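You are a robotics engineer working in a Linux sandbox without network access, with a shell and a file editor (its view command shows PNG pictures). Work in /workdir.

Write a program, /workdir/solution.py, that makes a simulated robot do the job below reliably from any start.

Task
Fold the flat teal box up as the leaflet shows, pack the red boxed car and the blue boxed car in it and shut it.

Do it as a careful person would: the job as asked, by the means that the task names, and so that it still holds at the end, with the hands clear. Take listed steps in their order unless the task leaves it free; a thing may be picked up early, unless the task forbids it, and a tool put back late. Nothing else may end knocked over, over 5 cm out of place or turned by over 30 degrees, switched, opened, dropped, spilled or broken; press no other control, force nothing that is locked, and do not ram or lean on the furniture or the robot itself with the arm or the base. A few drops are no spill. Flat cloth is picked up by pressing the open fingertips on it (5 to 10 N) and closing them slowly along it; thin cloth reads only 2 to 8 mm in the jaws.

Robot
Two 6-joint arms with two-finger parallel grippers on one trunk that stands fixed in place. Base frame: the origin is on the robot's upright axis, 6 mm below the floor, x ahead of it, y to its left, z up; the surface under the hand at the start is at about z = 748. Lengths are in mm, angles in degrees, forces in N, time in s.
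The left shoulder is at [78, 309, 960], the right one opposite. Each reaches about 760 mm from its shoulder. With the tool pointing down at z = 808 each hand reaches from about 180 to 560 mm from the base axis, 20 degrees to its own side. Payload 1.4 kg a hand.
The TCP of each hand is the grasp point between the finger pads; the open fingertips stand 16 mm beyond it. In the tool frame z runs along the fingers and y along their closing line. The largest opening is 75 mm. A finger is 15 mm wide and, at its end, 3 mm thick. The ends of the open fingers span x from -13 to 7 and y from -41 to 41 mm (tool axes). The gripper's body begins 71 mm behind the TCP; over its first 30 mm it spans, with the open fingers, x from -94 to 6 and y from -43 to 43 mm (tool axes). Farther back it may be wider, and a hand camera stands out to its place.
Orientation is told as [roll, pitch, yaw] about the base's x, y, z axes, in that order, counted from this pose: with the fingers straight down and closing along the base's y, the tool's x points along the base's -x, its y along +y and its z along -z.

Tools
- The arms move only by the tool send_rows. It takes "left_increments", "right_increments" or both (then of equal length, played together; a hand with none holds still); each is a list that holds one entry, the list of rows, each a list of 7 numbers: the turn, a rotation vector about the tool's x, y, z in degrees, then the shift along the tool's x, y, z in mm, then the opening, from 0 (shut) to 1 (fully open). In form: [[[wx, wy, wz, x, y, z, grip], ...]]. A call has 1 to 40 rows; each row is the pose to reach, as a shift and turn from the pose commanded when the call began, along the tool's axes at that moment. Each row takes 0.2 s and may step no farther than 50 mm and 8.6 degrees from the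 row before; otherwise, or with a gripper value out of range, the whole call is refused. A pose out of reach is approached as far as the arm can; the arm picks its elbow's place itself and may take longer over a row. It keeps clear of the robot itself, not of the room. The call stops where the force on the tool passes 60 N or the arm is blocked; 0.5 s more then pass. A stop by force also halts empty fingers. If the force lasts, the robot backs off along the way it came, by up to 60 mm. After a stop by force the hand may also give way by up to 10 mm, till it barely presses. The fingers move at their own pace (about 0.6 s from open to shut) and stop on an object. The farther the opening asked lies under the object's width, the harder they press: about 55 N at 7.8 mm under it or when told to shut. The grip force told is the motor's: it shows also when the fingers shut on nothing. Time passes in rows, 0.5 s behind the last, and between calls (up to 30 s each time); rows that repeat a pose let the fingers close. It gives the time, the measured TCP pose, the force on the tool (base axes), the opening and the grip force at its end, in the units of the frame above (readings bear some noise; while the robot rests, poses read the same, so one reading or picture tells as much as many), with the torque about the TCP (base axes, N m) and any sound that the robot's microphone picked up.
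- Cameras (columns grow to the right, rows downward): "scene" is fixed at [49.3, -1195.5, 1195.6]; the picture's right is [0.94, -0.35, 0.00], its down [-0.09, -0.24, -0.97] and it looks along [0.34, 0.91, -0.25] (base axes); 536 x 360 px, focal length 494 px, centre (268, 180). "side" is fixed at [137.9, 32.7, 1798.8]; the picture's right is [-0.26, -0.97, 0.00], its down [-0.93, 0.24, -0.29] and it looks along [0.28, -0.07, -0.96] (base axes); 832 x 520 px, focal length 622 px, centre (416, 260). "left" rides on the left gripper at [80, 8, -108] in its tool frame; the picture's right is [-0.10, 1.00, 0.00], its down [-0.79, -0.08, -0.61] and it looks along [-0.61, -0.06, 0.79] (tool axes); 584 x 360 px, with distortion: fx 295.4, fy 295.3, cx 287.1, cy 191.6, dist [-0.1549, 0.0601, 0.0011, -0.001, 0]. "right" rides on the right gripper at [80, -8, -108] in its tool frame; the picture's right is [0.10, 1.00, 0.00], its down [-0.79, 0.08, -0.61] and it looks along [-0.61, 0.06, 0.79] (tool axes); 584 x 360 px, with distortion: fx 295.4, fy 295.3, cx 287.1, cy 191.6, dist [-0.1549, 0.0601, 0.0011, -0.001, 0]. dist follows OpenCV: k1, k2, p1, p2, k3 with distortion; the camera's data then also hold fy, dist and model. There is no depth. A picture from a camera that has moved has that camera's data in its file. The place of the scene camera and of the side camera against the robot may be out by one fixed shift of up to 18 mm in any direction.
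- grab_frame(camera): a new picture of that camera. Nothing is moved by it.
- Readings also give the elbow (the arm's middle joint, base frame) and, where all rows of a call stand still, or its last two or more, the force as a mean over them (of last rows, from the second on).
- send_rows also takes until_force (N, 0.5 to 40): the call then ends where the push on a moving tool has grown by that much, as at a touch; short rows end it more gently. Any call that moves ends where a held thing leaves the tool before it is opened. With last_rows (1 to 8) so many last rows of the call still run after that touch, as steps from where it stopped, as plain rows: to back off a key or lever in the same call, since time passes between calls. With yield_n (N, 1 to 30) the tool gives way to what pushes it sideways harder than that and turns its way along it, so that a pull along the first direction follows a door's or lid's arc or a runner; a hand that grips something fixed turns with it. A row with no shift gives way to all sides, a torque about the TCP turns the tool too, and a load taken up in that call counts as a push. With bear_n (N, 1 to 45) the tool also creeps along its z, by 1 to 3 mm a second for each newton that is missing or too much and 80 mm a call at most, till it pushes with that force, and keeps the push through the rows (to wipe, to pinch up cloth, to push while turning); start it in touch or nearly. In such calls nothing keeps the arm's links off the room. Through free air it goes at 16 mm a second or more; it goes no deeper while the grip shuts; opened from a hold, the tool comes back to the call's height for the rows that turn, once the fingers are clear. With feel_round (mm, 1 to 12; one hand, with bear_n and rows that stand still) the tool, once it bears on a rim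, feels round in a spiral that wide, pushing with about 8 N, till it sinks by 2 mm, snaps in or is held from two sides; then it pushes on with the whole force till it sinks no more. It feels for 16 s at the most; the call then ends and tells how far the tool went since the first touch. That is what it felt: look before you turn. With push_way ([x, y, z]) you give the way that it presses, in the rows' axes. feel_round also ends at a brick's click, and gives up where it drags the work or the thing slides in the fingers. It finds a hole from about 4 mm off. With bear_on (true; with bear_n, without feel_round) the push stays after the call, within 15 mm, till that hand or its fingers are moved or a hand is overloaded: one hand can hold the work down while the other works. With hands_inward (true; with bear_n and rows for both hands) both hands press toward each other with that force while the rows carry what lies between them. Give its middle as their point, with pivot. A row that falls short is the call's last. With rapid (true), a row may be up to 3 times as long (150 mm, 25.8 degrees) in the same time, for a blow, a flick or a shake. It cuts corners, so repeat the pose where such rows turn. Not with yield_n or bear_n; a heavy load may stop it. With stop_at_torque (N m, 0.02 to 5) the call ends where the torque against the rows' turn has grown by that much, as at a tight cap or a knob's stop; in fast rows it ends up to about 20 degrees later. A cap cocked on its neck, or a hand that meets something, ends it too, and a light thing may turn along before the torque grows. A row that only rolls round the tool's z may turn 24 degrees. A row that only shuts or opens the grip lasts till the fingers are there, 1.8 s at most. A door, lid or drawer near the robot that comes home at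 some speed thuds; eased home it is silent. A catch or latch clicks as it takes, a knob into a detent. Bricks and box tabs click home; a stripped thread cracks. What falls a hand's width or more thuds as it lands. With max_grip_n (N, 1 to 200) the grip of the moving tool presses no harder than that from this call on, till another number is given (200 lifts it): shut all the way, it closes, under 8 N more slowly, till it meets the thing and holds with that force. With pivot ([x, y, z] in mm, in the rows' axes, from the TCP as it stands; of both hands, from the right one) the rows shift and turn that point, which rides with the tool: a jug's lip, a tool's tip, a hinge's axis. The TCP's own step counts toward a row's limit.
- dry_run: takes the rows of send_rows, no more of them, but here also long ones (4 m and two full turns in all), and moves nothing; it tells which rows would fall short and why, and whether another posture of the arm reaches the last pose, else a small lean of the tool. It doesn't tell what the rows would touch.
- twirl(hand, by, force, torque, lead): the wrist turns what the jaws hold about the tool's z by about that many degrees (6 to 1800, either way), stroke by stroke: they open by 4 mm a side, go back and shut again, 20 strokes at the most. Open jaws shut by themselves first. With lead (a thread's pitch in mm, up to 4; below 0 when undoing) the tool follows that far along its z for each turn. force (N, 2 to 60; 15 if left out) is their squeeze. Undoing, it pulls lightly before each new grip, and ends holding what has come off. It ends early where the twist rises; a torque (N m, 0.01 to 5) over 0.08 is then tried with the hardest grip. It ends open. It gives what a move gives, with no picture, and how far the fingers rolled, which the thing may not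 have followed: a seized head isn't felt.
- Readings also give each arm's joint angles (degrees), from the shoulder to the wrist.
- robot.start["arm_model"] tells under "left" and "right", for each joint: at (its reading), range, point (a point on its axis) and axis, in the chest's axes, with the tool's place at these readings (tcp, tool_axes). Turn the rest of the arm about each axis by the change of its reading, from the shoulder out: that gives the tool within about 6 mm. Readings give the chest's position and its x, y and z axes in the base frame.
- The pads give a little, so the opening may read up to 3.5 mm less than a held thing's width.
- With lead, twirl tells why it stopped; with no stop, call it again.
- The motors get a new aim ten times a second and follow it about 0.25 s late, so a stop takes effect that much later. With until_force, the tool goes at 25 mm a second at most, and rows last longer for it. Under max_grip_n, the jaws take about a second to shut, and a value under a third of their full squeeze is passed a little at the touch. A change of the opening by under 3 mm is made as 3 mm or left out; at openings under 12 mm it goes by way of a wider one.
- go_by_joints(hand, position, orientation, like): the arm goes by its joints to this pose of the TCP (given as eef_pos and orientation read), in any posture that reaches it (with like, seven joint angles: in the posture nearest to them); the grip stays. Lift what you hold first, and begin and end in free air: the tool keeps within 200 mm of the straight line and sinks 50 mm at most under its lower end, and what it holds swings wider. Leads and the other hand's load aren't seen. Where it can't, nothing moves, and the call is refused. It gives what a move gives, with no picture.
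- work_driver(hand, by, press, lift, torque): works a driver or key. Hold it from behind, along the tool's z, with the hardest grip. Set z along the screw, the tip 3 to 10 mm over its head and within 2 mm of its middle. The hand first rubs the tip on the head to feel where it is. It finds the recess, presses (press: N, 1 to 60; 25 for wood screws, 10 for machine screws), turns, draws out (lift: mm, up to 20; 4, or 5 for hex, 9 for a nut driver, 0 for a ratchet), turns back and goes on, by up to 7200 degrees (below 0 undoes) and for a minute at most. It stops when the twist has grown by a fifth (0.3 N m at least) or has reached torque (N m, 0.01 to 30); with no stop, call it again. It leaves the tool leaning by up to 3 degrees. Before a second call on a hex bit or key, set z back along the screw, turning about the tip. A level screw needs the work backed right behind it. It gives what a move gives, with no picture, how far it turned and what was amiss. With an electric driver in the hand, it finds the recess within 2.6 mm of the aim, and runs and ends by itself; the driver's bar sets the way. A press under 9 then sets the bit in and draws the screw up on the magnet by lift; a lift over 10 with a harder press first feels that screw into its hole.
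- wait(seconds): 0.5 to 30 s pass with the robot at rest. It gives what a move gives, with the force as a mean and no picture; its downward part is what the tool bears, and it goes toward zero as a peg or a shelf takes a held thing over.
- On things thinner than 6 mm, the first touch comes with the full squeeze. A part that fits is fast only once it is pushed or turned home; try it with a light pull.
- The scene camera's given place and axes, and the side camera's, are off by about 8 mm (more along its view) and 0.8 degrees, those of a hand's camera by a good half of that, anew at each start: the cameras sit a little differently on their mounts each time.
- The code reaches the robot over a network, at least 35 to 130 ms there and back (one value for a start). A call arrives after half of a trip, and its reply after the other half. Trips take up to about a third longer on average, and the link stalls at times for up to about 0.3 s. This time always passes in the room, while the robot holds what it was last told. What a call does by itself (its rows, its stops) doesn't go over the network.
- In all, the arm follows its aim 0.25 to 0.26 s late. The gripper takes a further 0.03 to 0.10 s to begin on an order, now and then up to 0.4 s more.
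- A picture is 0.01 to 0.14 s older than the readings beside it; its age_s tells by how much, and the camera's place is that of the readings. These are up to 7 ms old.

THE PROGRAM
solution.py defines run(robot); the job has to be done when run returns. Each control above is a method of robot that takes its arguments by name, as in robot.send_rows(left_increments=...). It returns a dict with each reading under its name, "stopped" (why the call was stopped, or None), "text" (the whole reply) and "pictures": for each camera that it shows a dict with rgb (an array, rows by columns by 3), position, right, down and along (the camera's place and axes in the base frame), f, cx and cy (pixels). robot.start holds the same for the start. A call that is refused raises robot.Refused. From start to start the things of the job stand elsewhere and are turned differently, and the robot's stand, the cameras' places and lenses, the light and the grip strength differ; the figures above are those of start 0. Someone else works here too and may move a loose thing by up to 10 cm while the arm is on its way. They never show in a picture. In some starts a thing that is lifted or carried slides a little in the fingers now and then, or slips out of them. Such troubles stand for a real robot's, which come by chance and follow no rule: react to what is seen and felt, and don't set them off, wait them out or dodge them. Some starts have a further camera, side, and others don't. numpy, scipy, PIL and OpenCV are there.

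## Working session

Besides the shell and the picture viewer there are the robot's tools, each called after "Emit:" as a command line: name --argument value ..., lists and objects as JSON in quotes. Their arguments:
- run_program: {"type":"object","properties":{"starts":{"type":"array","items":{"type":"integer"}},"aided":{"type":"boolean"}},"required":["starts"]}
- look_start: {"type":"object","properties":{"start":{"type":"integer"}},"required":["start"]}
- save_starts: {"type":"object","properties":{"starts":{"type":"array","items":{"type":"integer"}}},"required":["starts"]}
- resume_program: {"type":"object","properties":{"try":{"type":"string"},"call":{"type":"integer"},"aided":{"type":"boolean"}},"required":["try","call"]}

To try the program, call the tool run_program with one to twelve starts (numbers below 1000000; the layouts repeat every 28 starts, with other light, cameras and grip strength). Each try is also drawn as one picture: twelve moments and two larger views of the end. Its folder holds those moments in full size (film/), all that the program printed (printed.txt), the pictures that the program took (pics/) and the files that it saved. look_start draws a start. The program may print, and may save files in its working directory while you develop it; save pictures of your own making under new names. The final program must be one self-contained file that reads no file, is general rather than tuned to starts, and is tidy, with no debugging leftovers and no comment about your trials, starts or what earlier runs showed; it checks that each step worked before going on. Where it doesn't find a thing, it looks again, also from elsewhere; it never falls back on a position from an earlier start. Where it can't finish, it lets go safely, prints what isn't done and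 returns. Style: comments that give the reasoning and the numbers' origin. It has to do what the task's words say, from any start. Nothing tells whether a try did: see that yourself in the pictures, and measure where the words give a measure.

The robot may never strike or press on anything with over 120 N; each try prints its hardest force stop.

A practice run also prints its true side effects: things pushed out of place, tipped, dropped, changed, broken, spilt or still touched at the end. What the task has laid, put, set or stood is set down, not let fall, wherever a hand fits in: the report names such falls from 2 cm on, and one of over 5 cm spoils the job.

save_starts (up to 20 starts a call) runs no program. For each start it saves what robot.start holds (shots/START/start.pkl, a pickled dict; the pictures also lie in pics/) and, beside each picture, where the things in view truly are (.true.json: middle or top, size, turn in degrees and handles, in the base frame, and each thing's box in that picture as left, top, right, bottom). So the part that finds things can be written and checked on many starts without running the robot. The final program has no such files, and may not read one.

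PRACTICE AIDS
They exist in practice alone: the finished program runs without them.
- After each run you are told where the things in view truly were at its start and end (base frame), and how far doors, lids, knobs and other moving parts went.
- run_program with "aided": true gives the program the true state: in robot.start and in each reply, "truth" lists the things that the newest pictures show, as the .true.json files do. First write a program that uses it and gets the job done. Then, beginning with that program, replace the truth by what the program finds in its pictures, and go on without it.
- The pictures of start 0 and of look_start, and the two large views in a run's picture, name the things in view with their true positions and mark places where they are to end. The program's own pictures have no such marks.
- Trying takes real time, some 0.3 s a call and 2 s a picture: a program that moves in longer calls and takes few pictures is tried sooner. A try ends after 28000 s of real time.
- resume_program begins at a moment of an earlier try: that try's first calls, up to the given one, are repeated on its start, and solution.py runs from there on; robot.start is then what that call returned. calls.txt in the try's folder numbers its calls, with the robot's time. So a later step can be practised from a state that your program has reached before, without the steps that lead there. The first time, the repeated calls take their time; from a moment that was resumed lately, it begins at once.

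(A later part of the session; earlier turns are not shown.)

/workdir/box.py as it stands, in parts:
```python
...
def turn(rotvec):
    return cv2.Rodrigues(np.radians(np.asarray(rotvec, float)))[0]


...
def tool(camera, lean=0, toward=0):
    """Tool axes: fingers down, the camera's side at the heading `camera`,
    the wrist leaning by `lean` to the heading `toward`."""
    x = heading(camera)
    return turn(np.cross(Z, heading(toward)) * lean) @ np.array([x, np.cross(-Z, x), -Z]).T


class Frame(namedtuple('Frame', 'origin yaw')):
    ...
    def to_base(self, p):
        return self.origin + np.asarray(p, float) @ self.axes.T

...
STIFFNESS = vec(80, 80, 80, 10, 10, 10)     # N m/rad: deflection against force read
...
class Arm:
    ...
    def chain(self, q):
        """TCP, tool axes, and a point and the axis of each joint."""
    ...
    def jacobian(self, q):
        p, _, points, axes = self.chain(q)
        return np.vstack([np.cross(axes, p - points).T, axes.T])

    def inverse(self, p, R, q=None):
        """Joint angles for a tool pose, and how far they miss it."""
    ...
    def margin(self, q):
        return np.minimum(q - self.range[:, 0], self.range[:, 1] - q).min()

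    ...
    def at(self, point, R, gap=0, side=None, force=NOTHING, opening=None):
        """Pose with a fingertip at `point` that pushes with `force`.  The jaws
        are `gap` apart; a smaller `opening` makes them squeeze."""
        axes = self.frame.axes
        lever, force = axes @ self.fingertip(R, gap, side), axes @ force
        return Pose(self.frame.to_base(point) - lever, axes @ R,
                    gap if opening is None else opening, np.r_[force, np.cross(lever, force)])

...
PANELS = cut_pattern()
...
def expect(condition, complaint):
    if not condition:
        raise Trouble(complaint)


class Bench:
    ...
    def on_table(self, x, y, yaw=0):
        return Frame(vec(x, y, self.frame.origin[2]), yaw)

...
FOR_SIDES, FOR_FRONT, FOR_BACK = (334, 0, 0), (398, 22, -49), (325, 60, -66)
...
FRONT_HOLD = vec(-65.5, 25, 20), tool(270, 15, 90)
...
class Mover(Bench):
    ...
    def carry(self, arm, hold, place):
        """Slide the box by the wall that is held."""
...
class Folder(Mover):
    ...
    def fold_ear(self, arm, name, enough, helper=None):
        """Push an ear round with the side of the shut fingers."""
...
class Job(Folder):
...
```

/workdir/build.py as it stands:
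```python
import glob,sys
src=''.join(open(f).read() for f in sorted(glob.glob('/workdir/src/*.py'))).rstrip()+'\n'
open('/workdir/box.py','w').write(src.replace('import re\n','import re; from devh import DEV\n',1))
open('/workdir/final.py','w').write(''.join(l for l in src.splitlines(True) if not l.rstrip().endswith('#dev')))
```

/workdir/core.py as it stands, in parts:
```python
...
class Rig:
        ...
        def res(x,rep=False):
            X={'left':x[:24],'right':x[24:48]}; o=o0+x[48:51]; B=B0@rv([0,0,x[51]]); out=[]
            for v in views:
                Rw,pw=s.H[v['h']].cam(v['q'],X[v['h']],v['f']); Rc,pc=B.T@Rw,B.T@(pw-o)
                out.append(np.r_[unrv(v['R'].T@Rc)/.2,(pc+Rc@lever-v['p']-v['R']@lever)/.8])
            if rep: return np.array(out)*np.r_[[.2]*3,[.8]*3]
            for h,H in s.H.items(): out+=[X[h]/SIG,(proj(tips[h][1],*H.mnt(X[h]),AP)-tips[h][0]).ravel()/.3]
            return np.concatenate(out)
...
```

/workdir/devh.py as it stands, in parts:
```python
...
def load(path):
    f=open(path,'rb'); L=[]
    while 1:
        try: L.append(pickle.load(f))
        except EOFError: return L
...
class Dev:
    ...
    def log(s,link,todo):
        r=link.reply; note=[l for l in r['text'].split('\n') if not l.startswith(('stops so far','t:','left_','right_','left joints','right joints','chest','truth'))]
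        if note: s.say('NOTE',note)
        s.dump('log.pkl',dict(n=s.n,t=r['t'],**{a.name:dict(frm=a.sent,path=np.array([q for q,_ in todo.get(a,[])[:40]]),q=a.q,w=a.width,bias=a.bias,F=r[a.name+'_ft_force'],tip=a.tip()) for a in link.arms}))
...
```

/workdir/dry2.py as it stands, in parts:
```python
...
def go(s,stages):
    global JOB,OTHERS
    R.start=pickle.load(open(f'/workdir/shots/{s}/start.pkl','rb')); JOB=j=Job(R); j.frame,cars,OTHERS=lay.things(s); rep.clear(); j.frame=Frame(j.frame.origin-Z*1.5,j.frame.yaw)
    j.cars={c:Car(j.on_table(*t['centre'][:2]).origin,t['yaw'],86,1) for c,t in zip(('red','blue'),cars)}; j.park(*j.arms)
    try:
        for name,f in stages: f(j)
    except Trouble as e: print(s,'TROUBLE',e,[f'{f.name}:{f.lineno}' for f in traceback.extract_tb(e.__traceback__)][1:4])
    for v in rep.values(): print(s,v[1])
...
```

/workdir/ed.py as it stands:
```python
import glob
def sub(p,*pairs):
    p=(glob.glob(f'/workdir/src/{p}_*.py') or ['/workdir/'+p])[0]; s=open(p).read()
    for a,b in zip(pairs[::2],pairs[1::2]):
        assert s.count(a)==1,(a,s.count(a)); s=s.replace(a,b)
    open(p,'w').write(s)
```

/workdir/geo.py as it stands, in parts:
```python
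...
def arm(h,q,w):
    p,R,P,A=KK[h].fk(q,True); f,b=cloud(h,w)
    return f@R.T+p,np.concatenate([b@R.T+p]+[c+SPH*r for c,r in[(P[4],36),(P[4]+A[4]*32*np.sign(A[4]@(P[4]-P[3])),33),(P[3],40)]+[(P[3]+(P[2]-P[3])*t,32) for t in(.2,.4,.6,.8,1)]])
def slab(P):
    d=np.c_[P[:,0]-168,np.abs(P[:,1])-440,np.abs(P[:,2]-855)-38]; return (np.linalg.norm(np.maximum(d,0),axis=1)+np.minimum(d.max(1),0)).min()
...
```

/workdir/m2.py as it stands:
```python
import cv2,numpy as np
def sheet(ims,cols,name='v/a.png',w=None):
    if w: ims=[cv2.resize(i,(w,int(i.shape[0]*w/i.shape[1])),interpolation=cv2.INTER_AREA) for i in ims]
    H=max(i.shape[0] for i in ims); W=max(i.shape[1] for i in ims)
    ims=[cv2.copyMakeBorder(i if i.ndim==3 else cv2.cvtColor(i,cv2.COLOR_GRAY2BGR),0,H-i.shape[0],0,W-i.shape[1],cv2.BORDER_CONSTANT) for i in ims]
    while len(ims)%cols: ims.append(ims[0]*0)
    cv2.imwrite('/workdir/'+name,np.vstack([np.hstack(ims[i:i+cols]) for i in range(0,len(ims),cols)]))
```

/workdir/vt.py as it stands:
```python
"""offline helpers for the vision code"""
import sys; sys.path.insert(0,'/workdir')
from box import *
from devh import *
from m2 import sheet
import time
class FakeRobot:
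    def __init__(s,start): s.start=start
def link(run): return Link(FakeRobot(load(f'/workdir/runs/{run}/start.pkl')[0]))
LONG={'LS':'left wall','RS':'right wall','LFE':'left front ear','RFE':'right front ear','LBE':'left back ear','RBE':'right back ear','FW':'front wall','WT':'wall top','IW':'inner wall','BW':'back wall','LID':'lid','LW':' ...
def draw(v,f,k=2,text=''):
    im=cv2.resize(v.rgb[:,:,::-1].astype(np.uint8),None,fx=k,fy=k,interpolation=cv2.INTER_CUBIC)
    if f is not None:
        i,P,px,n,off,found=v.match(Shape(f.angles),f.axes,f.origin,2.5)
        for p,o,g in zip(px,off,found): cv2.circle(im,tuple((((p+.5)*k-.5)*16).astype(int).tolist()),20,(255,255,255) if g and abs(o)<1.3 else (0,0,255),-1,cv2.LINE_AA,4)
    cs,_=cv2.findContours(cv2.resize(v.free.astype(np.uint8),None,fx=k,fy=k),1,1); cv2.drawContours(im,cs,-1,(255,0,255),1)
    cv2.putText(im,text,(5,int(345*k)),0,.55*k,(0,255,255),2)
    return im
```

```bash
cd /workdir && sed -n '/ upright/,$p' runs/064_start15/dev.txt | cut -c1-240
```

```text
186 386s upright [-94.1  25.1  74.5] 0.0 g44 <418 15 743 -51 0> BW0 FW61 LFE82 LS80 RFE89 RS92
187 386s look l 0.95/165 [ 0.6 -0.1  0.  -0.1] FW?62/61~1.7
188 388s shove 2.5 lag -1.5 [-64.1  25.   83.1] [-62.   25.6  86.1] 45.8 g0  FW90 LFE91
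189 390s shove 2.2 lag 3.3 [-47.9  25.   77.2] [-53.   25.6  76.1] 45.8 g0  IW13 LFE92 WT19
190 391s shove 2.9 lag 2.4 [-47.9  25.   77.2] [-52.3  25.7  75.6] 45.8 g0  
191 392s shove 3.3 lag 1.8 [-37.8  25.   67.6] [-42.5  25.6  67. ] 45.8 g0  LFE96 WT40
192 393s shove 3.7 lag 0.4 [-32.6  25.   58.2] [-37.2  25.8  57.5] 45.8 g1  IW15 LFE99 WT56
193 394s shove 3.8 lag 1.4 [-30.3  25.   48.4] [-35.3  25.9  50. ] 45.8 g0  IW18 LS84 WT66
194 396s 82 25 [-30.8  25.   38.6] [-73.   26.1  28. ] [-32.4  26.   38.9] 40.0 g0  IW36 LFE97 LS86 WT68
195 398s 82 42 [-34.1  25.   29.7] [-73.   26.3  24.5] [-35.8  26.2  29.5] 35.5 g1  IW54 LFE94
196 399s 82 61 [-40.8  25.   21.4] [-75.4  25.9  23.3] [-44.6  25.8  20.9] 28.9 g2 <419 15 743 -51 0> IW73 LFE92 WT71
197 400s forward [-46.3  25.6  17.9] 29.2 g3  IW78
198 403s pinched [-59.5  26.6  21.7] 8.2 g45 <420 14 743 -51 0> IW120 LS88 WT60
203 410s on [-74.6 -53.6  44.4] 0.0 g45  LID0
204 413s pressed [-73.  -59.1  39.2] 0.0 g45  
205 415s eased [-64.8  27.7  16.9] 9.2 g12 <421 13 743 -51 0> IW110 RS88 WT70
206 417s unloaded [-65.   26.9  20.6] 9.1 g12  
207 418s let go [-72.5 -59.1  37.9] 0.0 g44  IW108
208 421s locked [-51.7 -65.3  83.7] 0.0 g44  LFE90
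212 430s NOTE ['heard: click, click']
212 430s home [-73.3 -13.   36.6] 0.0 g45 <421 14 743 -51 0> IW96 RFE90 WT84
213 434s off [-54.2 -11.   84.3] 0.0 g44  
214 436s SAVED 4
216 439s look l 0.93/115 [-1.6 -2.7 -0.3  0.1] WT90/83~3.0 IW90/96~3.0
219 445s pinched [-64.8  24.1  22.8] 8.8 g41 <421 12 743 -51 0> IW97
220 448s carried [-60.8  23.8  23.6] 8.8 g41 <340 48 744 -66 1> 
223 453s look r 0.97/202 [ 0.7 -1.  -0.3  0.4] WT90/83~3.0 IW90/97~3.0
226 462s ear [ 29.7 -62.9  21.7] [ 28.6 -68.   21.8] 0.0 g44 <339 49 743 -67 0> RBE172
227 466s free  RBE91
229 467s look r 0.99/125 [ 1.7 -0.8 -0.  -0. ] WT90/83~3.0 IW90/97~3.0 RBE?90/91~0.7
232 471s look r 0.77/72 [ 2.7 -0.2 -0.   0. ] WT90/83~3.0 IW90/97~3.0
235 480s ear [29.3 65.2 21.8] [31.3 69.9 25.6] 0.0 g45 <339 50 743 -67 0> LBE172
236 483s free  LBE91
238 485s look r 0.93/158 [ 2.8 -0.1 -0.1  0.2] WT90/83~3.0 IW90/98~3.0 LBE?90/91~0.6
241 492s look r 0.85/122 [-1.7 -1.3  0.3  0.5] WT90/83~3.0 IW90/98~3.0
244 500s NOTE ["right hand out of reach, approached as far as the arm can: row 21 (row 21: the arm would meet the robot's body; short by 5.0 mm and 1.0 degrees)"]
245 501s TROUBLE right hand out of reach, approached as far as the arm can: row 21 (row 21: the arm would meet the robot's body; short by 5.0 mm and 1.0 degrees)  
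```

```bash
cd /workdir && cat gaps.py; cat dry2.py; grep -n "shelf\|SHELF" *.py | grep -v "^box\|^final" | head
```

```text
import sys,pickle
from box import *
from devh import *
class R: pass
for r in sys.argv[1:]:
    R.start=load(f'runs/{r}/start.pkl')[0]; l=Link(R)
    for e in load(f'runs/{r}/log.pkl'):
        for a in l.arms:
            d=e[a.name]
            if len(d['path']):
                c=d['path'][-1]; p,Rr=a.chain(c)[:2]; p2,R2=a.chain(d['q'])[:2]
                if norm(p-p2)>140: print(r,e['n'],a.name[0],round(norm(p-p2)),round(norm(rotvec(Rr.T@R2))),'dq',c-d['q'],'q',d['q'].round(),'F',d['F'],d['tip'])
"""offline run of the job on perfect arms: reach, shelf, table, hand-hand, hand-box and hand-room clearance"""
import sys,os,pickle,traceback; sys.path.insert(0,'/workdir'); os.makedirs('/tmp/dry',exist_ok=True); os.chdir('/tmp/dry')
import geo,lay,box
from box import *
from devh import *
from scipy.spatial import cKDTree
DEV.dry=True; DEV.car=lambda *a:0; rep={}; MIN={}; rows=[0,0,0]
def boxgap(job,P):
    sh=Shape(job.angles); Q=job.frame.from_base(P); best=(99,'')
    for (n,p),R,t in zip(PANELS.items(),sh.R,sh.t):
        if 'slot' in n or 'tab' in n or (p.corners@R.T+t)[:,2].max()<8: continue
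        best=min(best,((((Q-t)@R)@p.normals.T-p.limits).max(1).min(),n))
    return best
def thinggap(P):
    best=(99,'')
    for t in OTHERS:
        if 'size' not in t or 'centre' not in t: continue
        d=abs(Frame(vec(*t['centre']),t['yaw']).from_base(P))-vec(*t['size'])/2; best=min(best,((np.linalg.norm(np.maximum(d,0),axis=1)+np.minimum(d.max(1),0)).min(),t['name']))
    return best
def play(l,commands,rest=0,grip=None,loaded=False):
    st=[f for f in traceback.extract_stack() if f.filename.endswith('box.py')]; ln=' '.join(f'{f.name}:{f.lineno}' for f in st if f.name not in('go','move','travel','jaws')); trav=any(f.name=='travel' for f in st)
    N=len(next(iter(commands.values()))); rows[0]+=N+rest; rows[1]+=1
    for k in range(N):
        for a,c in commands.items(): a.sent=c[k][0]; a.q=TRUE.get(c[k][0].tobytes(),c[k][0]); a.width=max(c[k][1],HELD.get(a,0))
        if k%2 and k<N-1: continue
        C={a:geo.arm(a.name,a.q,a.width) for a in l.arms}; S={a:np.concatenate(geo.arm(a.name,a.sent,a.width)) for a in l.arms}; M={a:np.concatenate(C[a]) for a in C}
        hh=min(cKDTree(M[l.arms[0]]).query(M[l.arms[1]])[0].min(),cKDTree(S[l.arms[0]]).query(S[l.arms[1]])[0].min()+5); z=JOB.frame.origin[2]
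        for a in commands:
            d=min(geo.slab(X[a]+[0,0,dz]) for X in(M,S) for dz in((731-z,751-z) if ALL else (0,))); tb=C[a][1][:,2].min()-z; m=a.margin(a.sent)
            rm=(geo.room(M[a],z),'') if ALL and not any(w in ln for w in('lay_out','pack')) else thinggap(M[a]); bx=boxgap(JOB,M[a] if trav else C[a][1]) if 'carry:' not in ln else (99,'')
            V_={'joint':m-4,'shelf':d-10,'hands':hh-25,'table':tb-10,'room '+rm[1]:rm[0]-8,'box '+bx[1]:bx[0]-8}; bad=min(V_.values())
            for n,v in V_.items():
                if v<MIN.get(n,(99,))[0] and 'park' not in ln: MIN[n]=(round(v),ln.split()[-1]+a.name[0])
            if bad<rep.get((ln,a.name),(0,))[0]: rep[ln,a.name]=(bad,f'{ln} {a.name[0]} {k}/{N} tip{JOB.frame.from_base(a.pose()[0]+16*a.pose()[1][:,2]).round()} '+(f'q{a.sent.round()} ' if m<4 else '')+' '.join(f'{n}{v:.0f}' for n,v in V_.items() if v<0))
TRUE={}; HELD={}; jf=Arm.joints_for
def joints_for(s,pose,q=None): q,c=jf(s,pose,q); TRUE[c.tobytes()]=q; return q,c
Arm.joints_for=joints_for; Link.play=play; Arm.trim=lambda s:0; Link.wait=lambda s,t:0; Link.picture=lambda s,a:rows.__setitem__(2,rows[2]+1); box.expect=lambda c,m:0; box.View=lambda *a:0
def look(s,arm,*a,**k): arm.frame=s.frame; s.unsure={}; rows[2]+=1
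Bench.look=look; box.find_car=lambda views,colour,*a:JOB.cars[colour]._replace(score=1)
cc=Mover.carry_car
def carry_car(s,arm,*a): HELD[arm]=36; cc(s,arm,*a); HELD.clear()
Mover.carry_car=carry_car
class R: pass
def go(s,stages):
    global JOB,OTHERS
    R.start=pickle.load(open(f'/workdir/shots/{s}/start.pkl','rb')); JOB=j=Job(R); j.frame,cars,OTHERS=lay.things(s); rep.clear(); j.frame=Frame(j.frame.origin-Z*1.5,j.frame.yaw)
    j.cars={c:Car(j.on_table(*t['centre'][:2]).origin,t['yaw'],86,1) for c,t in zip(('red','blue'),cars)}; j.park(*j.arms)
    try:
        for name,f in stages: f(j)
    except Trouble as e: print(s,'TROUBLE',e,[f'{f.name}:{f.lineno}' for f in traceback.extract_tb(e.__traceback__)][1:4])
    for v in rep.values(): print(s,v[1])
if __name__=='__main__':
    ALL=len(sys.argv)<2
    if ALL: go(6,STAGES[1:]); print('rows,calls,pictures',rows,'time',rows[0]*.2+rows[1]*.6)
    elif sys.argv[1]=='full':
        for s in map(int,sys.argv[2:]): go(s,STAGES[1:])
    else:
        for s in (range(28) if sys.argv[1]=='all' else map(int,sys.argv[1:])): go(s,STAGES[1:2])
dry.py:1:# offline run of solution.py on a perfect arm: reach, shelf, table and hand-hand clearance
dry.py:21:            if bad<0 and bad<rep.get(ln,(0,))[0]: rep[ln]=(bad,f'{ln} {h} k{k}/{N} tip{s.rel(h).round()} q{q.round()} e{e:.0f} m{m:.0f} shelf{d:.0f} hands{hh:.0f} table{tb:.0f} room{rm:.0f}\n')
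dry2.py:1:"""offline run of the job on perfect arms: reach, shelf, table, hand-hand, hand-box and hand-room clearance"""
dry2.py:31:            V_={'joint':m-4,'shelf':d-10,'hands':hh-25,'table':tb-10,'room '+rm[1]:rm[0]-8,'box '+bx[1]:bx[0]-8}; bad=min(V_.values())
s2.py:2:def sc(e): return min(e['m']*2,e['shelf'],e['room']+5)
s3.py:6:    e=ev('left',(270,0),0,*p); print(e['q'],e['m'].round() if e['m']>-99 else -99,round(e['shelf']),round(e['room']))
srch.py:6:    return dict(q=q,m=m,shelf=min(geo.slab(C+[0,0,d]) for d in(-7,12)),room=geo.room(C,zt),hands=99 if other is None else other.query(C)[0].min(),C=C)
srch.py:13:                e=ev(h,c,yaw,tip,lean(az(d),l,az(cm)),w,other); out.append((min(e['m']*2,e['shelf'],e['hands'],e['room']),d,l,cm,e))
srch.py:14:    for s,d,l,cm,e in sorted(out,key=lambda x:-x[0])[:n]: print(f'dir {d} lean {l} cam {cm}: m{e["m"]:.0f} shelf{e["shelf"]:.0f} hands{e["hands"]:.0f} room{e["room"]:.0f}',e['q'].round())
t12.py:13:    print(P,[l for l in o.getvalue().split('\n') if 'TROUBLE' in l],' '.join(f'{k} {v[0]} {v[1]}' for k,v in dry2.MIN.items() if k in('joint','shelf','hands','room square mast','box right wing')))
```

```bash
cd /workdir && cat > t17.py <<'E'
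from vt import *
import sys
run,n=sys.argv[1],int(sys.argv[2]); h=sys.argv[3]
job=Job(FakeRobot(load(f'/workdir/runs/{run}/start.pkl')[0])); a=job.arms[h=='right']
for l in load(f'runs/{run}/log.pkl'):
    if l['n']==n:
        for i,q in enumerate(list(l[h]['path'])+[l[h]['q']]):
            p,R,P,A=a.chain(q); print(i+1,q,'tcp',p,'z',R[:,2].round(2),'elbow',P[2],'wrist',P[3],P[4])
E
python t17.py 064_start15 244 right | sed -n '1p;8p;16,40p'
```

```text
1 [ 37.   26.1 126.   22.2  91.3 -78.2] tcp [ 342.7 -145.5  769.9] z [ 0.1  0.  -1. ] elbow [ 168.7 -217.9 1197.2] wrist [ 302.6 -117.  1008.8] [340.  -88.9 939.1]
8 [ 37.   30.4 127.7  23.1  87.8 -78.1] tcp [ 311.  -156.9  741.5] z [-0.  0. -1.] elbow [ 182.6 -207.6 1187.9] wrist [ 300.2 -119.1  983.1] [330.6 -96.3 908.3]
16 [ 36.9  35.1 129.6  27.1  81.9 -78.1] tcp [ 259.6 -174.2  717.9] z [-0.2 -0.  -1. ] elbow [ 197.5 -196.7 1176. ] wrist [ 295.3 -123.4  955.5] [ 314.2 -109.3  875. ]
17 [ 36.9  35.7 129.9  27.6  81.2 -78.1] tcp [ 253.2 -176.3  715.8] z [-0.3 -0.  -1. ] elbow [ 199.3 -195.4 1174.5] wrist [ 294.6 -124.   952.2] [ 312.  -111.   871.1]
18 [ 36.8  36.3 130.1  28.   80.4 -78.1] tcp [ 246.8 -178.5  713.8] z [-0.3 -0.  -0.9] elbow [ 201.1 -194.1 1172.9] wrist [ 293.8 -124.7  948.9] [ 309.7 -112.8  867.3]
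19 [ 36.8  36.9 130.4  28.5  79.7 -78.1] tcp [ 240.4 -180.6  711.9] z [-0.3 -0.  -0.9] elbow [ 202.9 -192.8 1171.2] wrist [ 292.9 -125.4  945.6] [ 307.4 -114.6  863.6]
20 [ 36.8  37.5 130.6  28.9  79.  -78.2] tcp [ 234.  -182.7  710.3] z [-0.3 -0.  -0.9] elbow [ 204.6 -191.6 1169.6] wrist [ 292.1 -126.1  942.3] [ 305.1 -116.4  860. ]
21 [ 36.8  38.1 130.8  29.4  78.2 -78.2] tcp [ 227.7 -184.8  708.7] z [-0.4 -0.  -0.9] elbow [ 206.4 -190.3 1167.9] wrist [ 291.2 -126.8  939.1] [ 302.8 -118.3  856.4]
22 [ 36.8  38.7 131.1  29.8  77.5 -78.2] tcp [ 221.4 -186.8  707.4] z [-0.4 -0.  -0.9] elbow [ 208.1 -189.  1166.2] wrist [ 290.3 -127.6  935.8] [ 300.4 -120.1  852.9]
23 [ 36.7  39.  130.4  29.5  77.7 -78.3] tcp [ 226.2 -184.3  706. ] z [-0.4 -0.  -0.9] elbow [ 209.3 -188.6 1165.2] wrist [ 292.7 -126.4  935.5] [ 303.6 -118.4  852.6]
24 [ 36.7  39.  130.4  29.5  77.7 -78.3] tcp [ 226.2 -184.3  706. ] z [-0.4 -0.  -0.9] elbow [ 209.3 -188.6 1165.2] wrist [ 292.7 -126.4  935.5] [ 303.6 -118.4  852.6]
25 [ 36.7  39.  130.4  29.5  77.7 -78.3] tcp [ 226.2 -184.3  706. ] z [-0.4 -0.  -0.9] elbow [ 209.3 -188.6 1165.2] wrist [ 292.7 -126.4  935.5] [ 303.6 -118.4  852.6]
26 [ 36.7  39.  130.4  29.5  77.7 -78.3] tcp [ 226.2 -184.3  706. ] z [-0.4 -0.  -0.9] elbow [ 209.3 -188.6 1165.2] wrist [ 292.7 -126.4  935.5] [ 303.6 -118.4  852.6]
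27 [ 36.7  39.  130.4  29.5  77.7 -78.3] tcp [ 226.2 -184.3  706. ] z [-0.4 -0.  -0.9] elbow [ 209.3 -188.6 1165.2] wrist [ 292.7 -126.4  935.5] [ 303.6 -118.4  852.6]
28 [ 36.8  29.3 126.   22.3  89.3 -78.7] tcp [ 330.8 -148.5  751.8] z [ 0.  0. -1.] elbow [ 179.6 -210.4 1190.3] wrist [ 305.1 -116.5  992.7] [339.2 -91.  920.5]
```

```bash
cd /workdir && cat t12.py; cat geo.py
```

```text
import dry2,box,sys,io,contextlib
from box import *
def prep(j):
    j.frame=j.on_table(*FOR_SIDES); j.angles.update({'left wall':87,'right wall':70,'left front ear':-35,'left back ear':-35,'right front ear':78}); dry2.MIN.clear()
def prep2(j):
    j.frame=j.on_table(*FOR_FRONT); j.angles.update({**dict.fromkeys(ROLL + ('left wall', 'right wall', 'left front ear', 'right front ear'), 90),'left back ear':-35}); dry2.MIN.clear()
    for c,(x,y,a) in WAITING.items(): j.cars[c]=Car(j.on_table(x,y).origin,a,86,1)
for P in eval(sys.argv[2]):
    o=io.StringIO()
    with contextlib.redirect_stdout(o):
        if sys.argv[1]=='f': box.FOR_FRONT=P; dry2.ALL=False; dry2.go(0,[(0,prep),STAGES[3]])
        else: box.FOR_BACK=P; dry2.ALL=False; dry2.go(0,[(0,prep2),*STAGES[4:]])
    print(P,[l for l in o.getvalue().split('\n') if 'TROUBLE' in l],' '.join(f'{k} {v[0]} {v[1]}' for k,v in dry2.MIN.items() if k in('joint','shelf','hands','room square mast','box right wing')))
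from core import *
from scipy.spatial import cKDTree
ST=pickle.load(open('/workdir/shots/6/start.pkl','rb')); KK={h:Kin(ST,h) for h in('left','right')}
def tool(z,x):
    z=np.array(z,float); z/=np.linalg.norm(z); x=np.array(x,float); x-=z*(x@z); x/=np.linalg.norm(x); return np.array([x,np.cross(z,x),z]).T
def grid(*r,s=6): return np.stack(np.meshgrid(*[np.linspace(a,b,max(2,int((b-a)/s)+1)) for a,b in r]),-1).reshape(-1,3)
def cloud(h,w):
    sg=1 if h=='left' else -1; F=[]
    for z in np.arange(16,-62,-4.):
        x0=np.interp(-z,[-16,0,20,35,52],[-5,-20,-40,-55,-94]); t=np.interp(-z,[-16,0,20,40,55],[2.2,5,11,19,27])
        for x in np.linspace(x0,6,max(2,int((6-x0)/6))):
            for s in(-1,1): F+=[(x,s*(w/2+.5),z),(x,s*min(w/2+.5+t,max(45,w/2+8)),z)]
    body=grid((-94,6),(-45,45),(-85,-62),s=10)
    cyl=[(-44.5+29*np.cos(a),29*np.sin(a),z) for a in np.linspace(0,6.28,16) for z in range(-200,-84,10)]
    cam=np.r_[grid((73,103),(8*sg-12,8*sg+12),(-135,-105),s=10),np.linspace((-15,0,-150),(80,8*sg,-130),12)]
    return np.array(F),np.r_[body,cyl,cam]
SPH=np.array([v for v in grid((-1,1),(-1,1),(-1,1),s=1) if v.any()]); SPH/=np.linalg.norm(SPH,axis=1)[:,None]
def arm(h,q,w):
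    p,R,P,A=KK[h].fk(q,True); f,b=cloud(h,w)
    return f@R.T+p,np.concatenate([b@R.T+p]+[c+SPH*r for c,r in[(P[4],36),(P[4]+A[4]*32*np.sign(A[4]@(P[4]-P[3])),33),(P[3],40)]+[(P[3]+(P[2]-P[3])*t,32) for t in(.2,.4,.6,.8,1)]])
def slab(P):
    d=np.c_[P[:,0]-168,np.abs(P[:,1])-440,np.abs(P[:,2]-855)-38]; return (np.linalg.norm(np.maximum(d,0),axis=1)+np.minimum(d.max(1),0)).min()
def ik(h,p,R,q0=None):
    best=None
    for q in ([q0] if q0 is not None else [])+[np.array([np.degrees(np.arctan2(p[1]-KK[h].pt[0][1],p[0]-60)),30,90,40,90,r]) for r in(-70,70)]:
        q,e,m=KK[h].ik(p,R,q); q[5]=(q[5]+180)%360-180; m=np.minimum(q-KK[h].rng[:,0],KK[h].rng[:,1]-q).min()
        if e>1: m=-99
        if best is None or m>best[1]: best=(q,m)
        if m>0: break
    return best
def chk(h,c,yaw,tip,R,w=0,zt=738,q0=None):
    B=rv([0,0,yaw]); Rw=B@R; p=np.array([*c,zt])+B@np.array(tip,float)-Rw@TIP
    q,m=ik(h,p,Rw,q0)
    return q,m,slab(np.concatenate(arm(h,q,w)))
def room(P,z):
    """clearance to the zones where other things stand in some layout"""
    def d(*a): a=np.array(a); return (np.linalg.norm(np.maximum(a,0),axis=0)+np.minimum(a.max(0),0)).min()
    x,y,h=P[:,0],P[:,1],P[:,2]-z
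    return min(d(315-x,328-y,h-173),d(445+.6*h-x,300-abs(y),h-265),d(265-y,h-28),d(y+225,h-28),d(608+.55*h-x,h-265))
```

```bash
cd /workdir && time python t12.py b "[(325,60,-66),(345,60,-66),(360,55,-66),(345,60,-60),(335,60,-58),(360,50,-72)]"; python - <<'E'
import geo,numpy as np
for q in ([36.8,37.5,130.6,28.9,79.,-78.2],[36.8,38.1,130.8,29.4,78.2,-78.2]):
    f,b=geo.arm('right',np.array(q),75); print(geo.slab(f),geo.slab(b)); P=np.r_[f,b]; print(P[P[:,0].argsort()[:1]], b[b[:,0].argsort()[:1]])
E
```

```text
(325, 60, -66) [] joint 7 hover:982r shelf 10 straddle:1314r hands 14 set_car_down:1170r box right wing 5 carry_car:1155r
(345, 60, -66) [] joint 1 hover:982r shelf 26 straddle:1314r hands 11 set_car_down:1170r box right wing 9 carry_car:1155r
(360, 55, -66) ["0 TROUBLE the right hand cannot reach [502.  19. 837.] ['fold_back:1629', 'fold_ear:1381', 'hover:977']"] joint 18 hover:977r shelf 81 fold_ear:1390r hands 32 fold_ear:1394r
(345, 60, -60) ["0 TROUBLE the right hand cannot reach [490.  39. 837.] ['fold_back:1629', 'fold_ear:1381', 'hover:977']"] joint 21 hover:982l shelf 71 fold_ear:1390r hands 32 fold_ear:1394r
(335, 60, -58) ["0 TROUBLE the right hand cannot reach [481.  44. 837.] ['fold_back:1629', 'fold_ear:1381', 'hover:977']"] joint 21 hover:982l shelf 63 fold_ear:1390r hands 32 fold_ear:1394r
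(360, 50, -72) [] joint 7 straddle:1330r shelf 27 pick_car:1134r hands 18 set_car_down:1170r box right wing 8 carry_car:1155r
27.770062370464814 21.413632105937545
[[ 172.7 -191.6 1169.4]] [[ 172.7 -191.6 1169.4]]
26.47816649673291 18.18901564998936
[[ 173.5 -114.7  784.5]] [[ 174.4 -190.3 1167.7]]
real	0m22.169s
user	0m22.326s
sys	0m0.036s
```

View /workdir/runs/064_start15/film.png

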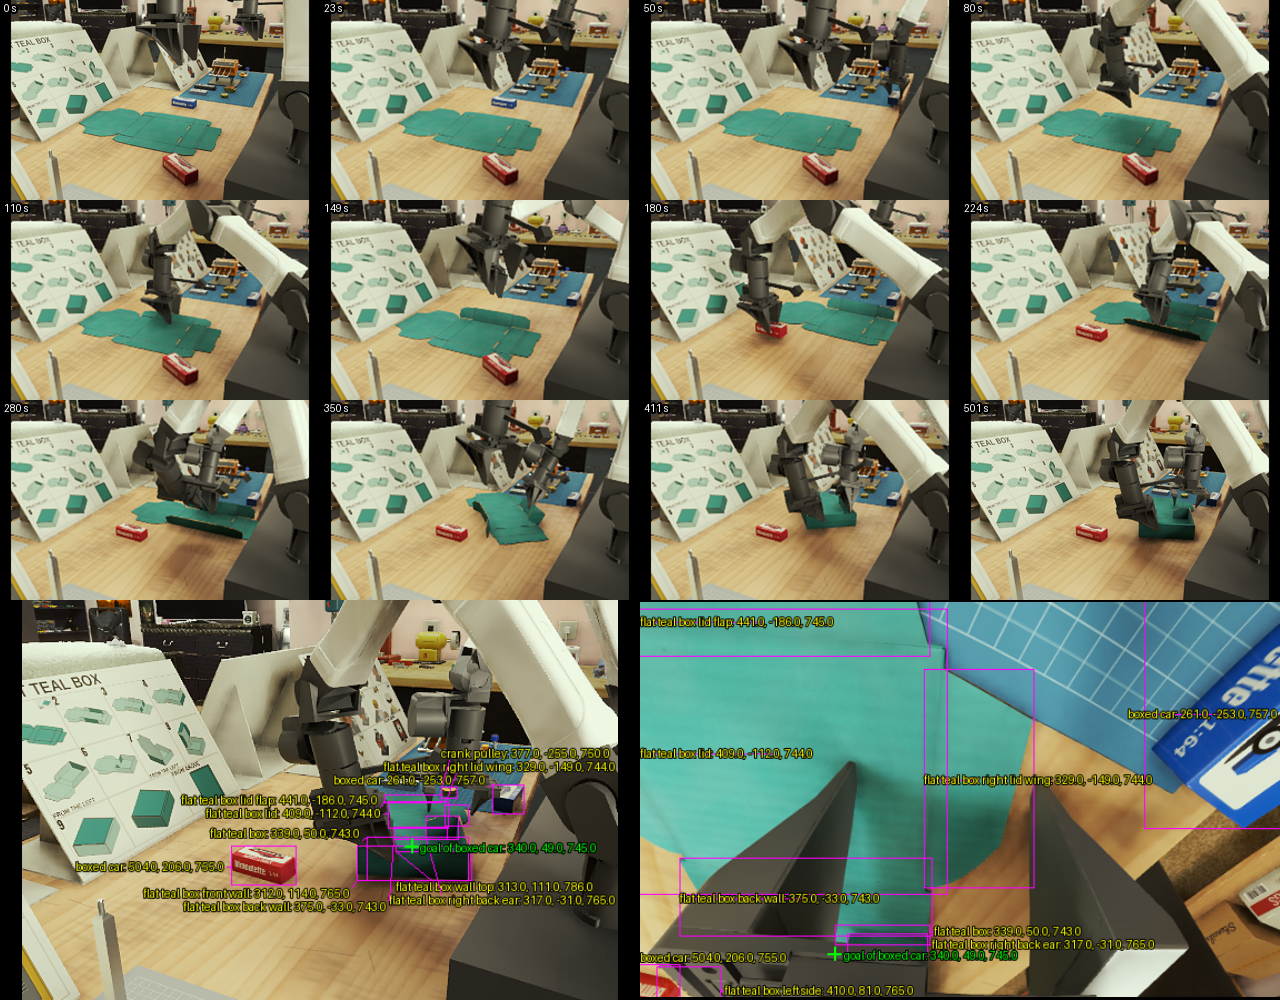

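```bash
cd /workdir && python - <<'E'
from ed import sub
sub('j','''        self.carry(left, FRONT_HOLD, FOR_BACK)
        left.go(left.at(*FRONT_HOLD, force=-Z * 6), rest=1)
        self.fold_ear(right, 'right back ear', 84)
        self.fold_ear(right, 'left back ear', 84)
        for name, *how in (('right wing', 190, tool(0), 174, 91, 29), ('left wing', 190, tool(0), 174, 91),
                           ('flap', 0, tool(270), 122, 54)):
            expect(''','''        self.hold_at(FOR_BACK)
        self.fold_ear(right, 'right back ear', 84)
        self.fold_ear(right, 'left back ear', 84)
        for name, place, *how in (('right wing', FOR_WING, 190, tool(0), 174, 91),
                                  ('left wing', FOR_BACK, 190, tool(0), 174, 91),
                                  ('flap', FOR_BACK, 0, tool(270), 122, 54)):
            self.hold_at(place)
            expect(''','''    def fold_back(self):''','''    def hold_at(self, place):
        if self.place != place:
            self.carry(self.left, FRONT_HOLD, place)
        self.left.go(self.left.at(*FRONT_HOLD, force=-Z * 6), rest=1)

    def fold_back(self):''')
sub('h','''FOR_SIDES, FOR_FRONT, FOR_BACK = (334, 0, 0), (398, 22, -49), (325, 60, -66)''','''FOR_SIDES, FOR_FRONT, FOR_BACK, FOR_WING = (334, 0, 0), (398, 22, -49), (325, 60, -66), (370, 60, -64)''')
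E
python build.py; python t12.py b "[(325,60,-66),(330,58,-69)]"; python dry2.py
```

```text
(325, 60, -66) ["0 TROUBLE the right hand cannot reach [ 409. -132.  778.] ['fold_back:1638', '<genexpr>:1638', 'crease:1269']"] joint 14 hover:977r shelf 48 fold_ear:1390r hands 19 fold_ear:1390r
(330, 58, -69) ["0 TROUBLE the right hand cannot reach [ 409. -132.  778.] ['fold_back:1638', '<genexpr>:1638', 'crease:1269']"] joint 10 hover:977r shelf 50 straddle:1314r hands 19 fold_ear:1390r
6 TROUBLE the right hand cannot reach [ 409. -132.  768.] ['fold_back:1638', '<genexpr>:1638', 'crease:1269']
6 fold_front:1619 roll_inner_wall:1439 l 1/2 tip[-56.  25.  23.] hands-7
6 fold_front:1619 roll_inner_wall:1445 l 0/2 tip[-56.  25.  22.] hands-6
6 fold_front:1619 roll_inner_wall:1447 l 0/12 tip[-59.  25.  21.] hands-7
6 fold_front:1620 lock_tabs:1462 r 4/5 tip[-77. -55.  59.] hands-3
6 fold_front:1620 lock_tabs:1463 r 0/6 tip[-77. -55.  54.] hands-1
rows,calls,pictures [1156, 167, 28] time 331.40000000000003
```

```bash
cd /workdir && cat > t18.py <<'E'
from vt import *
job=Job(FakeRobot(load('/workdir/runs/064_start15/start.pkl')[0])); a=job.right; print(a.range.T)
panel=PANELS['right wing']
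for place in [(370,60,-64),(370,60,-55),(360,70,-60),(360,40,-58),(350,60,-55),(370,80,-64),(370,60,-72)]:
  for lean in (0,-8,8):
    a.frame=job.on_table(*place); out=[]
    for tilt,f in((0,46),(29,29),(38,29),(38,0)):
        pose=a.at(panel.out*(panel.hinge-35)+U*190+Z*3,turn(panel.axis*tilt)@tool(0,lean),60,-panel.out,-Z*f)
        q,m=a.inverse(pose.p,pose.R); c=q+np.degrees(a.jacobian(q).T@pose.wrench/1000/STIFFNESS); out.append(f'{a.margin(c):.0f}')
        if (tilt,f)==(38,29): cc=c
    print(place,lean,out,cc)
E
python t18.py
```

```text
[[-148.  -88.    2.  -88.    2. -118.]
 [ 173.  118.  175.   88.  178.  118.]]
(370, 60, -64) 0 ['34', '19', '1', '-22'] [ 30.9  93.   25.1  87.3  82.2 -90.6]
(370, 60, -64) -8 ['37', '20', '3', '-20'] [ 33.9  92.1  28.3  85.4  85.7 -88.9]
(370, 60, -64) 8 ['32', '19', '-2', '-24'] [ 27.9  94.6  21.1  89.7  78.9 -92.5]
(370, 60, -55) 0 ['24', '10', '-6', '-27'] [ 31.8  98.3  14.6  93.7  85.6 -97.1]
(370, 60, -55) -8 ['26', '12', '-6', '-26'] [ 34.6  99.   14.7  93.5  89.1 -95.5]
(370, 60, -55) 8 ['21', '6', '-6', '-28'] [ 29.   97.9  14.4  94.   82.2 -98.7]
(360, 70, -60) 0 ['32', '17', '2', '-20'] [ 32.8  91.   29.1  85.5  83.1 -92.3]
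(360, 70, -60) -8 ['34', '18', '0', '-22'] [ 35.8  94.1  24.4  87.7  86.6 -90.6]
(360, 70, -60) 8 ['29', '16', '4', '-18'] [ 29.9  88.9  32.4  84.1  79.7 -94. ]
(360, 40, -58) 0 ['25', '19', '3', '-19'] [ 30.   89.8  31.9  84.8  85.1 -96.1]
(360, 40, -58) -8 ['28', '21', '7', '-15'] [ 33.   87.2  38.6  81.1  88.6 -94.3]
(360, 40, -58) 8 ['22', '17', '-4', '-26'] [ 27.   96.   18.5  91.9  81.7 -97.9]
(350, 60, -55) 0 ['25', '16', '-3', '-25'] [ 33.   96.1  19.2  91.3  85.1 -96.1]
(350, 60, -55) -8 ['28', '18', '-2', '-24'] [ 35.9  96.1  20.7  90.3  88.6 -94.4]
(350, 60, -55) 8 ['23', '14', '-12', '-34'] [ 30.  103.6   2.7 100.   81.7 -97.9]
(370, 80, -64) 0 ['37', '16', '-8', '-31'] [ 32.9 101.6   7.3  96.1  81.4 -89.1]
(370, 80, -64) -8 ['40', '16', '-9', '-32'] [ 35.8 103.    6.   96.6  84.9 -87.4]
(370, 80, -64) 8 ['34', '16', '-8', '-31'] [ 29.9 101.1   7.7  96.2  78.  -90.8]
(370, 60, -72) 0 ['45', '26', '15', '-8'] [ 30.4  79.9  50.4  73.1  79.2 -84.7]
(370, 60, -72) -8 ['47', '26', '14', '-10'] [ 33.5  81.7  48.3  73.9  82.6 -82.9]
(370, 60, -72) 8 ['42', '27', '16', '-7'] [ 27.2  78.4  52.7  72.4  75.9 -86.5]
```

```bash
cd /workdir && cat > t18.py <<'E'
import geo
from vt import *
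job=Job(FakeRobot(load('/workdir/runs/064_start15/start.pkl')[0])); a=job.right
panel=PANELS['right wing']; res=[]
for place in product((340,355,370,385,400),(30,45,60),(-60,-66,-72,-78,-84)):
  for lean in (0,-8,8):
    a.frame=job.on_table(*place); C=[]
    for tilt,f,sh in((-2.7,46,.08),(29,0,0)):
        pose=a.at(panel.out*(panel.hinge-35)+U*190+Z*3,turn(panel.axis*tilt)@tool(0,lean),75 if f else 58,-panel.out,-(Z+panel.out*sh)*f)
        q,m=a.inverse(pose.p,pose.R); C.append(q+np.degrees(a.jacobian(q).T@pose.wrench/1000/STIFFNESS))
    sl=min(geo.slab(np.concatenate(geo.arm('right',C[0],75))+[0,0,d]) for d in(-9,11)); ymin=a.frame.to_base([(276,-55,0),(222,-107,0)])[:,1]
    res.append((min(sl-20,2*a.margin(C[1]),ymin[0]+245,ymin[1]+215),place,lean,round(sl),round(a.margin(C[1])),C[1].round(),ymin))
for r in sorted(res,key=lambda r:-r[0])[:12]: print(*r)
print(*[r for r in res if r[1]==(340,60,-66) and r[2]==0][0])
E
python t18.py
```

```text
24.762891398635645 (370, 60, -84) -8 48 13 [ 35.  57.  78.  75.  84. -65.] [-220.2 -172. ]
24.762891398635645 (385, 60, -84) 0 48 15 [ 31.  56.  77.  73.  78. -68.] [-220.2 -172. ]
24.762891398635645 (400, 60, -84) 8 50 15 [ 26.  56.  76.  73.  73. -71.] [-220.2 -172. ]
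23.5961192024929 (385, 60, -78) 8 45 12 [ 27.  58.  73.  76.  75. -76.] [-221.4 -179.4]
23.01782463415077 (400, 60, -84) 0 60 12 [ 30.  59.  71.  76.  79. -69.] [-220.2 -172. ]
21.31380515624724 (385, 60, -84) -8 60 11 [ 34.  59.  73.  77.  84. -66.] [-220.2 -172. ]
20.439534518031365 (370, 60, -78) -8 49 10 [ 35.  60.  72.  78.  87. -70.] [-221.4 -179.4]
19.961395755025308 (385, 60, -78) 0 52 10 [ 30.  60.  70.  78.  81. -74.] [-221.4 -179.4]
19.921844287846397 (370, 60, -72) 8 41 10 [ 28.  59.  70.  78.  77. -81.] [-219.5 -184.2]
19.402938956432877 (370, 60, -78) 0 39 13 [ 31.  57.  76.  75.  81. -73.] [-221.4 -179.4]
18.295135541697384 (355, 60, -72) -8 38 10 [ 35.  60.  72.  78.  89. -75.] [-219.5 -184.2]
18.05196950148141 (400, 60, -78) 8 57 9 [ 26.  61.  67.  79.  75. -77.] [-221.4 -179.4]
6.482316330825903 (340, 60, -66) 0 26 11 [ 33.  58.  73.  77.  86. -82.] [-214.5 -186.3]
```

```bash
cd /workdir && python - <<'E'
from ed import sub
sub('j',"FOR_WING, 190, tool(0), 174, 91)","FOR_WING, 190, tool(0), 174, 91, 29)")
sub('h',"(370, 60, -64)","(380, 60, -77)")
E
python build.py; python t12.py b "[(325,60,-66),(330,58,-69)]"; python dry2.py | grep -v fold_front
```

```text
(325, 60, -66) [] joint 6 straddle:1330r shelf 23 carry_car:1155r hands 14 set_car_down:1170r box right wing 5 carry_car:1155r
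(330, 58, -69) [] joint 6 straddle:1330r shelf 21 carry_car:1155r hands 12 set_car_down:1170r box right wing 5 carry_car:1155r
6 shut:1559 lower_lid:1538 r 4/7 tip[93. -0. 94.] box flap-9
6 shut:1559 lower_lid:1543 r 3/4 tip[72. -0. 70.] box lid-9
6 shut:1559 lower_lid:1546 r 5/6 tip[51. -0. 47.] box lid-9
6 shut:1559 lower_lid:1550 shove:277 r 0/1 tip[52. -0. 48.] box lid-9
6 shut:1559 lower_lid:1552 r 0/1 tip[47. -0. 51.] box flap-9
6 shut:1564 r 2/3 tip[45. -0. 47.] box lid-9
6 shut:1570 r 1/2 tip[43. -0. 40.] box lid-9
6 shut:1574 r 2/3 tip[49. -0. 32.] box lid-9
6 shut:1576 r 8/21 tip[70. -0. 72.] box lid-9
rows,calls,pictures [1965, 273, 43] time 556.8
```

Emit:
resume_program --try "064_start15" --call 214 --aided true

```text
start 15: the program ran to its end; ended at 580 s after 64 calls; force stops 0; side effects: car box front is still touched; car box inner is still touched; car box lid is still touched; picture: runs/065_start15/film.png
truly, at the start (base frame, mm): flat teal box middle [441.0, 126.0, 743.0], turned -82.0 degrees; boxed car middle [302.0, 301.0, 755.0], turned -27.0 degrees; flat teal box inside top [442.0, 126.0, 744.0], turned -82.0 degrees; boxed car middle [479.0, -92.0, 755.0], turned 3.0 degrees; carburetor middle [378.0, -335.0, 754.0], turned -85.0 degrees; flat teal box left front ear middle [335.0, 210.0, 743.0], turned to -0.0 degrees (shut 90.0, open 0.0); flat teal box left side middle [427.0, 223.0, 743.0], turned to 0.0 degrees (shut 90.0, open 0.0); crank pulley middle [377.0, -255.0, 750.0], turned -85.0 degrees; flat teal box wall top middle [326.0, 110.0, 743.0], turned to -0.0 degrees (shut 90.0, open 0.0); flat teal box front wall middle [351.0, 114.0, 743.0], turned to -0.0 degrees (shut 90.0, open 0.0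); flat teal box inner wall middle [302.0, 107.0, 743.0], turned to 0.0 degrees (shut 90.0, open 0.0); finned valve cover middle [488.0, -326.0, 751.0], turned -85.0 degrees; flat teal box left back ear middle [516.0, 235.0, 743.0], turned to 0.0 degrees (shut 90.0, open 0.0); intake manifold middle [486.0, -246.0, 753.0], turned -85.0 degrees; flat teal box right front ear middle [362.0, 16.0, 743.0], turned to -0.0 degrees (shut 90.0, open 0.0); flat teal box back wall middle [531.0, 138.0, 743.0], turned to -0.0 degrees (shut 90.0, open 0.0)
truly, at the end (base frame, mm): flat teal box middle [341.0, 53.0, 744.0], turned -156.0 degrees; boxed car middle [504.0, 206.0, 755.0], turned 0.0 degrees; flat teal box inside top [341.0, 52.0, 746.0], turned -156.0 degrees; boxed car middle [261.0, -253.0, 757.0], turned 90.0 degrees; flat teal box left front ear middle [360.0, 134.0, 766.0], turned to 89.5 degrees (shut 90.0, open 0.0); flat teal box wall top middle [314.0, 114.0, 788.0], turned to 83.0 degrees (shut 90.0, open 0.0); flat teal box inner wall middle [315.0, 110.0, 767.0], turned to 97.6 degrees (shut 90.0, open 0.0); flat teal box front wall middle [313.0, 116.0, 766.0], turned to 89.5 degrees (shut 90.0, open 0.0); flat teal box left lid wing middle [494.0, -75.0, 743.0], turned to 0.8 degrees (shut 90.0, open 0.0); flat teal box lid middle [412.0, -108.0, 744.0], turned to 0.3 degrees (shut 90.0, open 0.0); flat teal box right front ear middle [269.0, 93.0, 767.0], turned to 89.5 degrees (shut 90.0, open 0.0); flat teal box left side middle [411.0, 85.0, 765.0], turned to 88.8 degrees (shut 90.0, open 0.0); flat teal box lid flap middle [445.0, -182.0, 745.0], turned to 1.4 degrees (shut 90.0, open 0.0); flat teal box back wall middle [378.0, -30.0, 744.0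], turned to -0.2 degrees (shut 90.0, open 0.0); flat teal box left back ear middle [416.0, 15.0, 765.0], turned to 90.6 degrees (shut 90.0, open 0.0); flat teal box right side middle [271.0, 22.0, 767.0], turned to 88.7 degrees (shut 90.0, open 0.0)
truly, parts that move: flat teal box left front ear turns from 90 (shut) to 0 (open) degrees: -0 at the start, -20.6 to 151.2 on the way, 89.5 at the end; flat teal box left side turns from 90 (shut) to 0 (open) degrees: 0 at the start, 0 to 91.6 on the way, 88.8 at the end; flat teal box wall top turns from 90 (shut) to 0 (open) degrees: -0 at the start, -0 to 84.4 on the way, 83 at the end; flat teal box front wall turns from 90 (shut) to 0 (open) degrees: -0 at the start, -0 to 90.7 on the way, 89.5 at the end; flat teal box inner wall turns from 90 (shut) to 0 (open) degrees: 0 at the start, 0 to 119.8 on the way, 97.6 at the end; flat teal box left back ear turns from 90 (shut) to 0 (open) degrees: 0 at the start, -20.7 to 171.9 on the way, 90.6 at the end; flat teal box right front ear turns from 90 (shut) to 0 (open) degrees: -0 at the start, -0 to 143.4 on the way, 89.5 at the end; flat teal box back wall turns from 90 (shut) to 0 (open) degrees: -0 at the start, -0.6 to 3 on the way, -0.2 at the end
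4 stopped in row 12 (right hand): the arm was blocked; the commanded pose is now the measured one ['fold_back:1638', '<genexpr>:1638', 'crease:1269']
```

```bash
cd /workdir && sed -n '/LBE91/,$p' runs/065_start15/dev.txt | sed 's/WT90[^ ]* IW90[^ ]*//' | cut -c1-240; python gaps.py 065_start15
```

```text
236 483s free <339 49 744 -67 1> LBE91
238 484s look r 0.94/160 [ 3.  -0.1 -0.8  0.4]  LBE?90/91~0.6
240 490s carried [-62.   23.6  22.7] 8.8 g42 <392 48 743 -77 0> 
243 496s look r 0.91/126 [-1.8 -1.6  0.1 -0.1] 
246 505s shut [189.5 -50.5 -10.3] 65.8 g16  
247 508s broken [189.9 -46.2  -4.5] 54.7 g8  RW41
248 510s top 61 61 [190.1 -48.3  -3.9] 49.2 g2  RW55
249 515s open [190.2 -37.8  50.1] 67.6 g0  RW25
251 517s look r 0.94/144 [-1.5 -0.7  0.1 -0.3]  RW?27/25~1.9
254 524s shut [189.9 -44.9  -5. ] 58.2 g5 <392 49 743 -78 0> RW43
255 527s broken [188.8 -40.9  -3.5] 40.9 g0  RW91
256 529s top 105 44 [189.  -40.8  -3.9] 30.6 g0  RW112
257 531s over 10 [189.3 -44.8  -4.3] 10.9 g19  RW156
258 536s open [190.3 -35.4  48.4] 58.2 g0  RW82
260 538s look r 0.93/126 [-1.1 -1.3  0.2  0.8]  RW?81/82~1.1
263 545s shut [187.7 -39.4  -4.7] 40.3 g3  RW86
264 548s broken [189.  -33.4  -3.7] 36.2 g0  RW113
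265 549s top 102 48 [189.2 -32.8  -4. ] 35.9 g0  
266 552s over 11 [189.2 -36.2  -4.4] 7.2 g0  RW172
267 557s open [190.5 -30.4  50.4] 57.5 g0  RW93
269 559s look r 0.89/140 [-1.5 -1.4 -0.   0.7]  RW?93/93~0.9
271 563s carried [-63.6  27.   23.6] 8.8 g42 <341 53 743 -66 0> 
274 567s look r 0.90/150 [ 1.2 -0.4 -0.2 -0.1] 
277 576s shut [187.1  31.3 -14.5] 67.3 g16 <341 53 744 -66 1> FL2
278 580s NOTE ['stopped in row 12 (right hand): the arm was blocked; the commanded pose is now the measured one']
278 580s TROUBLE stopped in row 12 (right hand): the arm was blocked; the commanded pose is now the measured one  
065_start15 277 r 147 17 dq [-0.  13.   6.  -4.6 -9.4  0.5] q [ 32.  61.  67.  54.  89. -83.] F [4.3, 2.3, 40.2] [187.1  65.9 -16.9]
065_start15 278 r 234 44 dq [ 0.1 12.   7.7 23.2 -9.5  5.4] q [ 34.  40. 106.  11.  93. -83.] F [-3.2, -1.9, 3.5] [187.9  74.   13.4]
```

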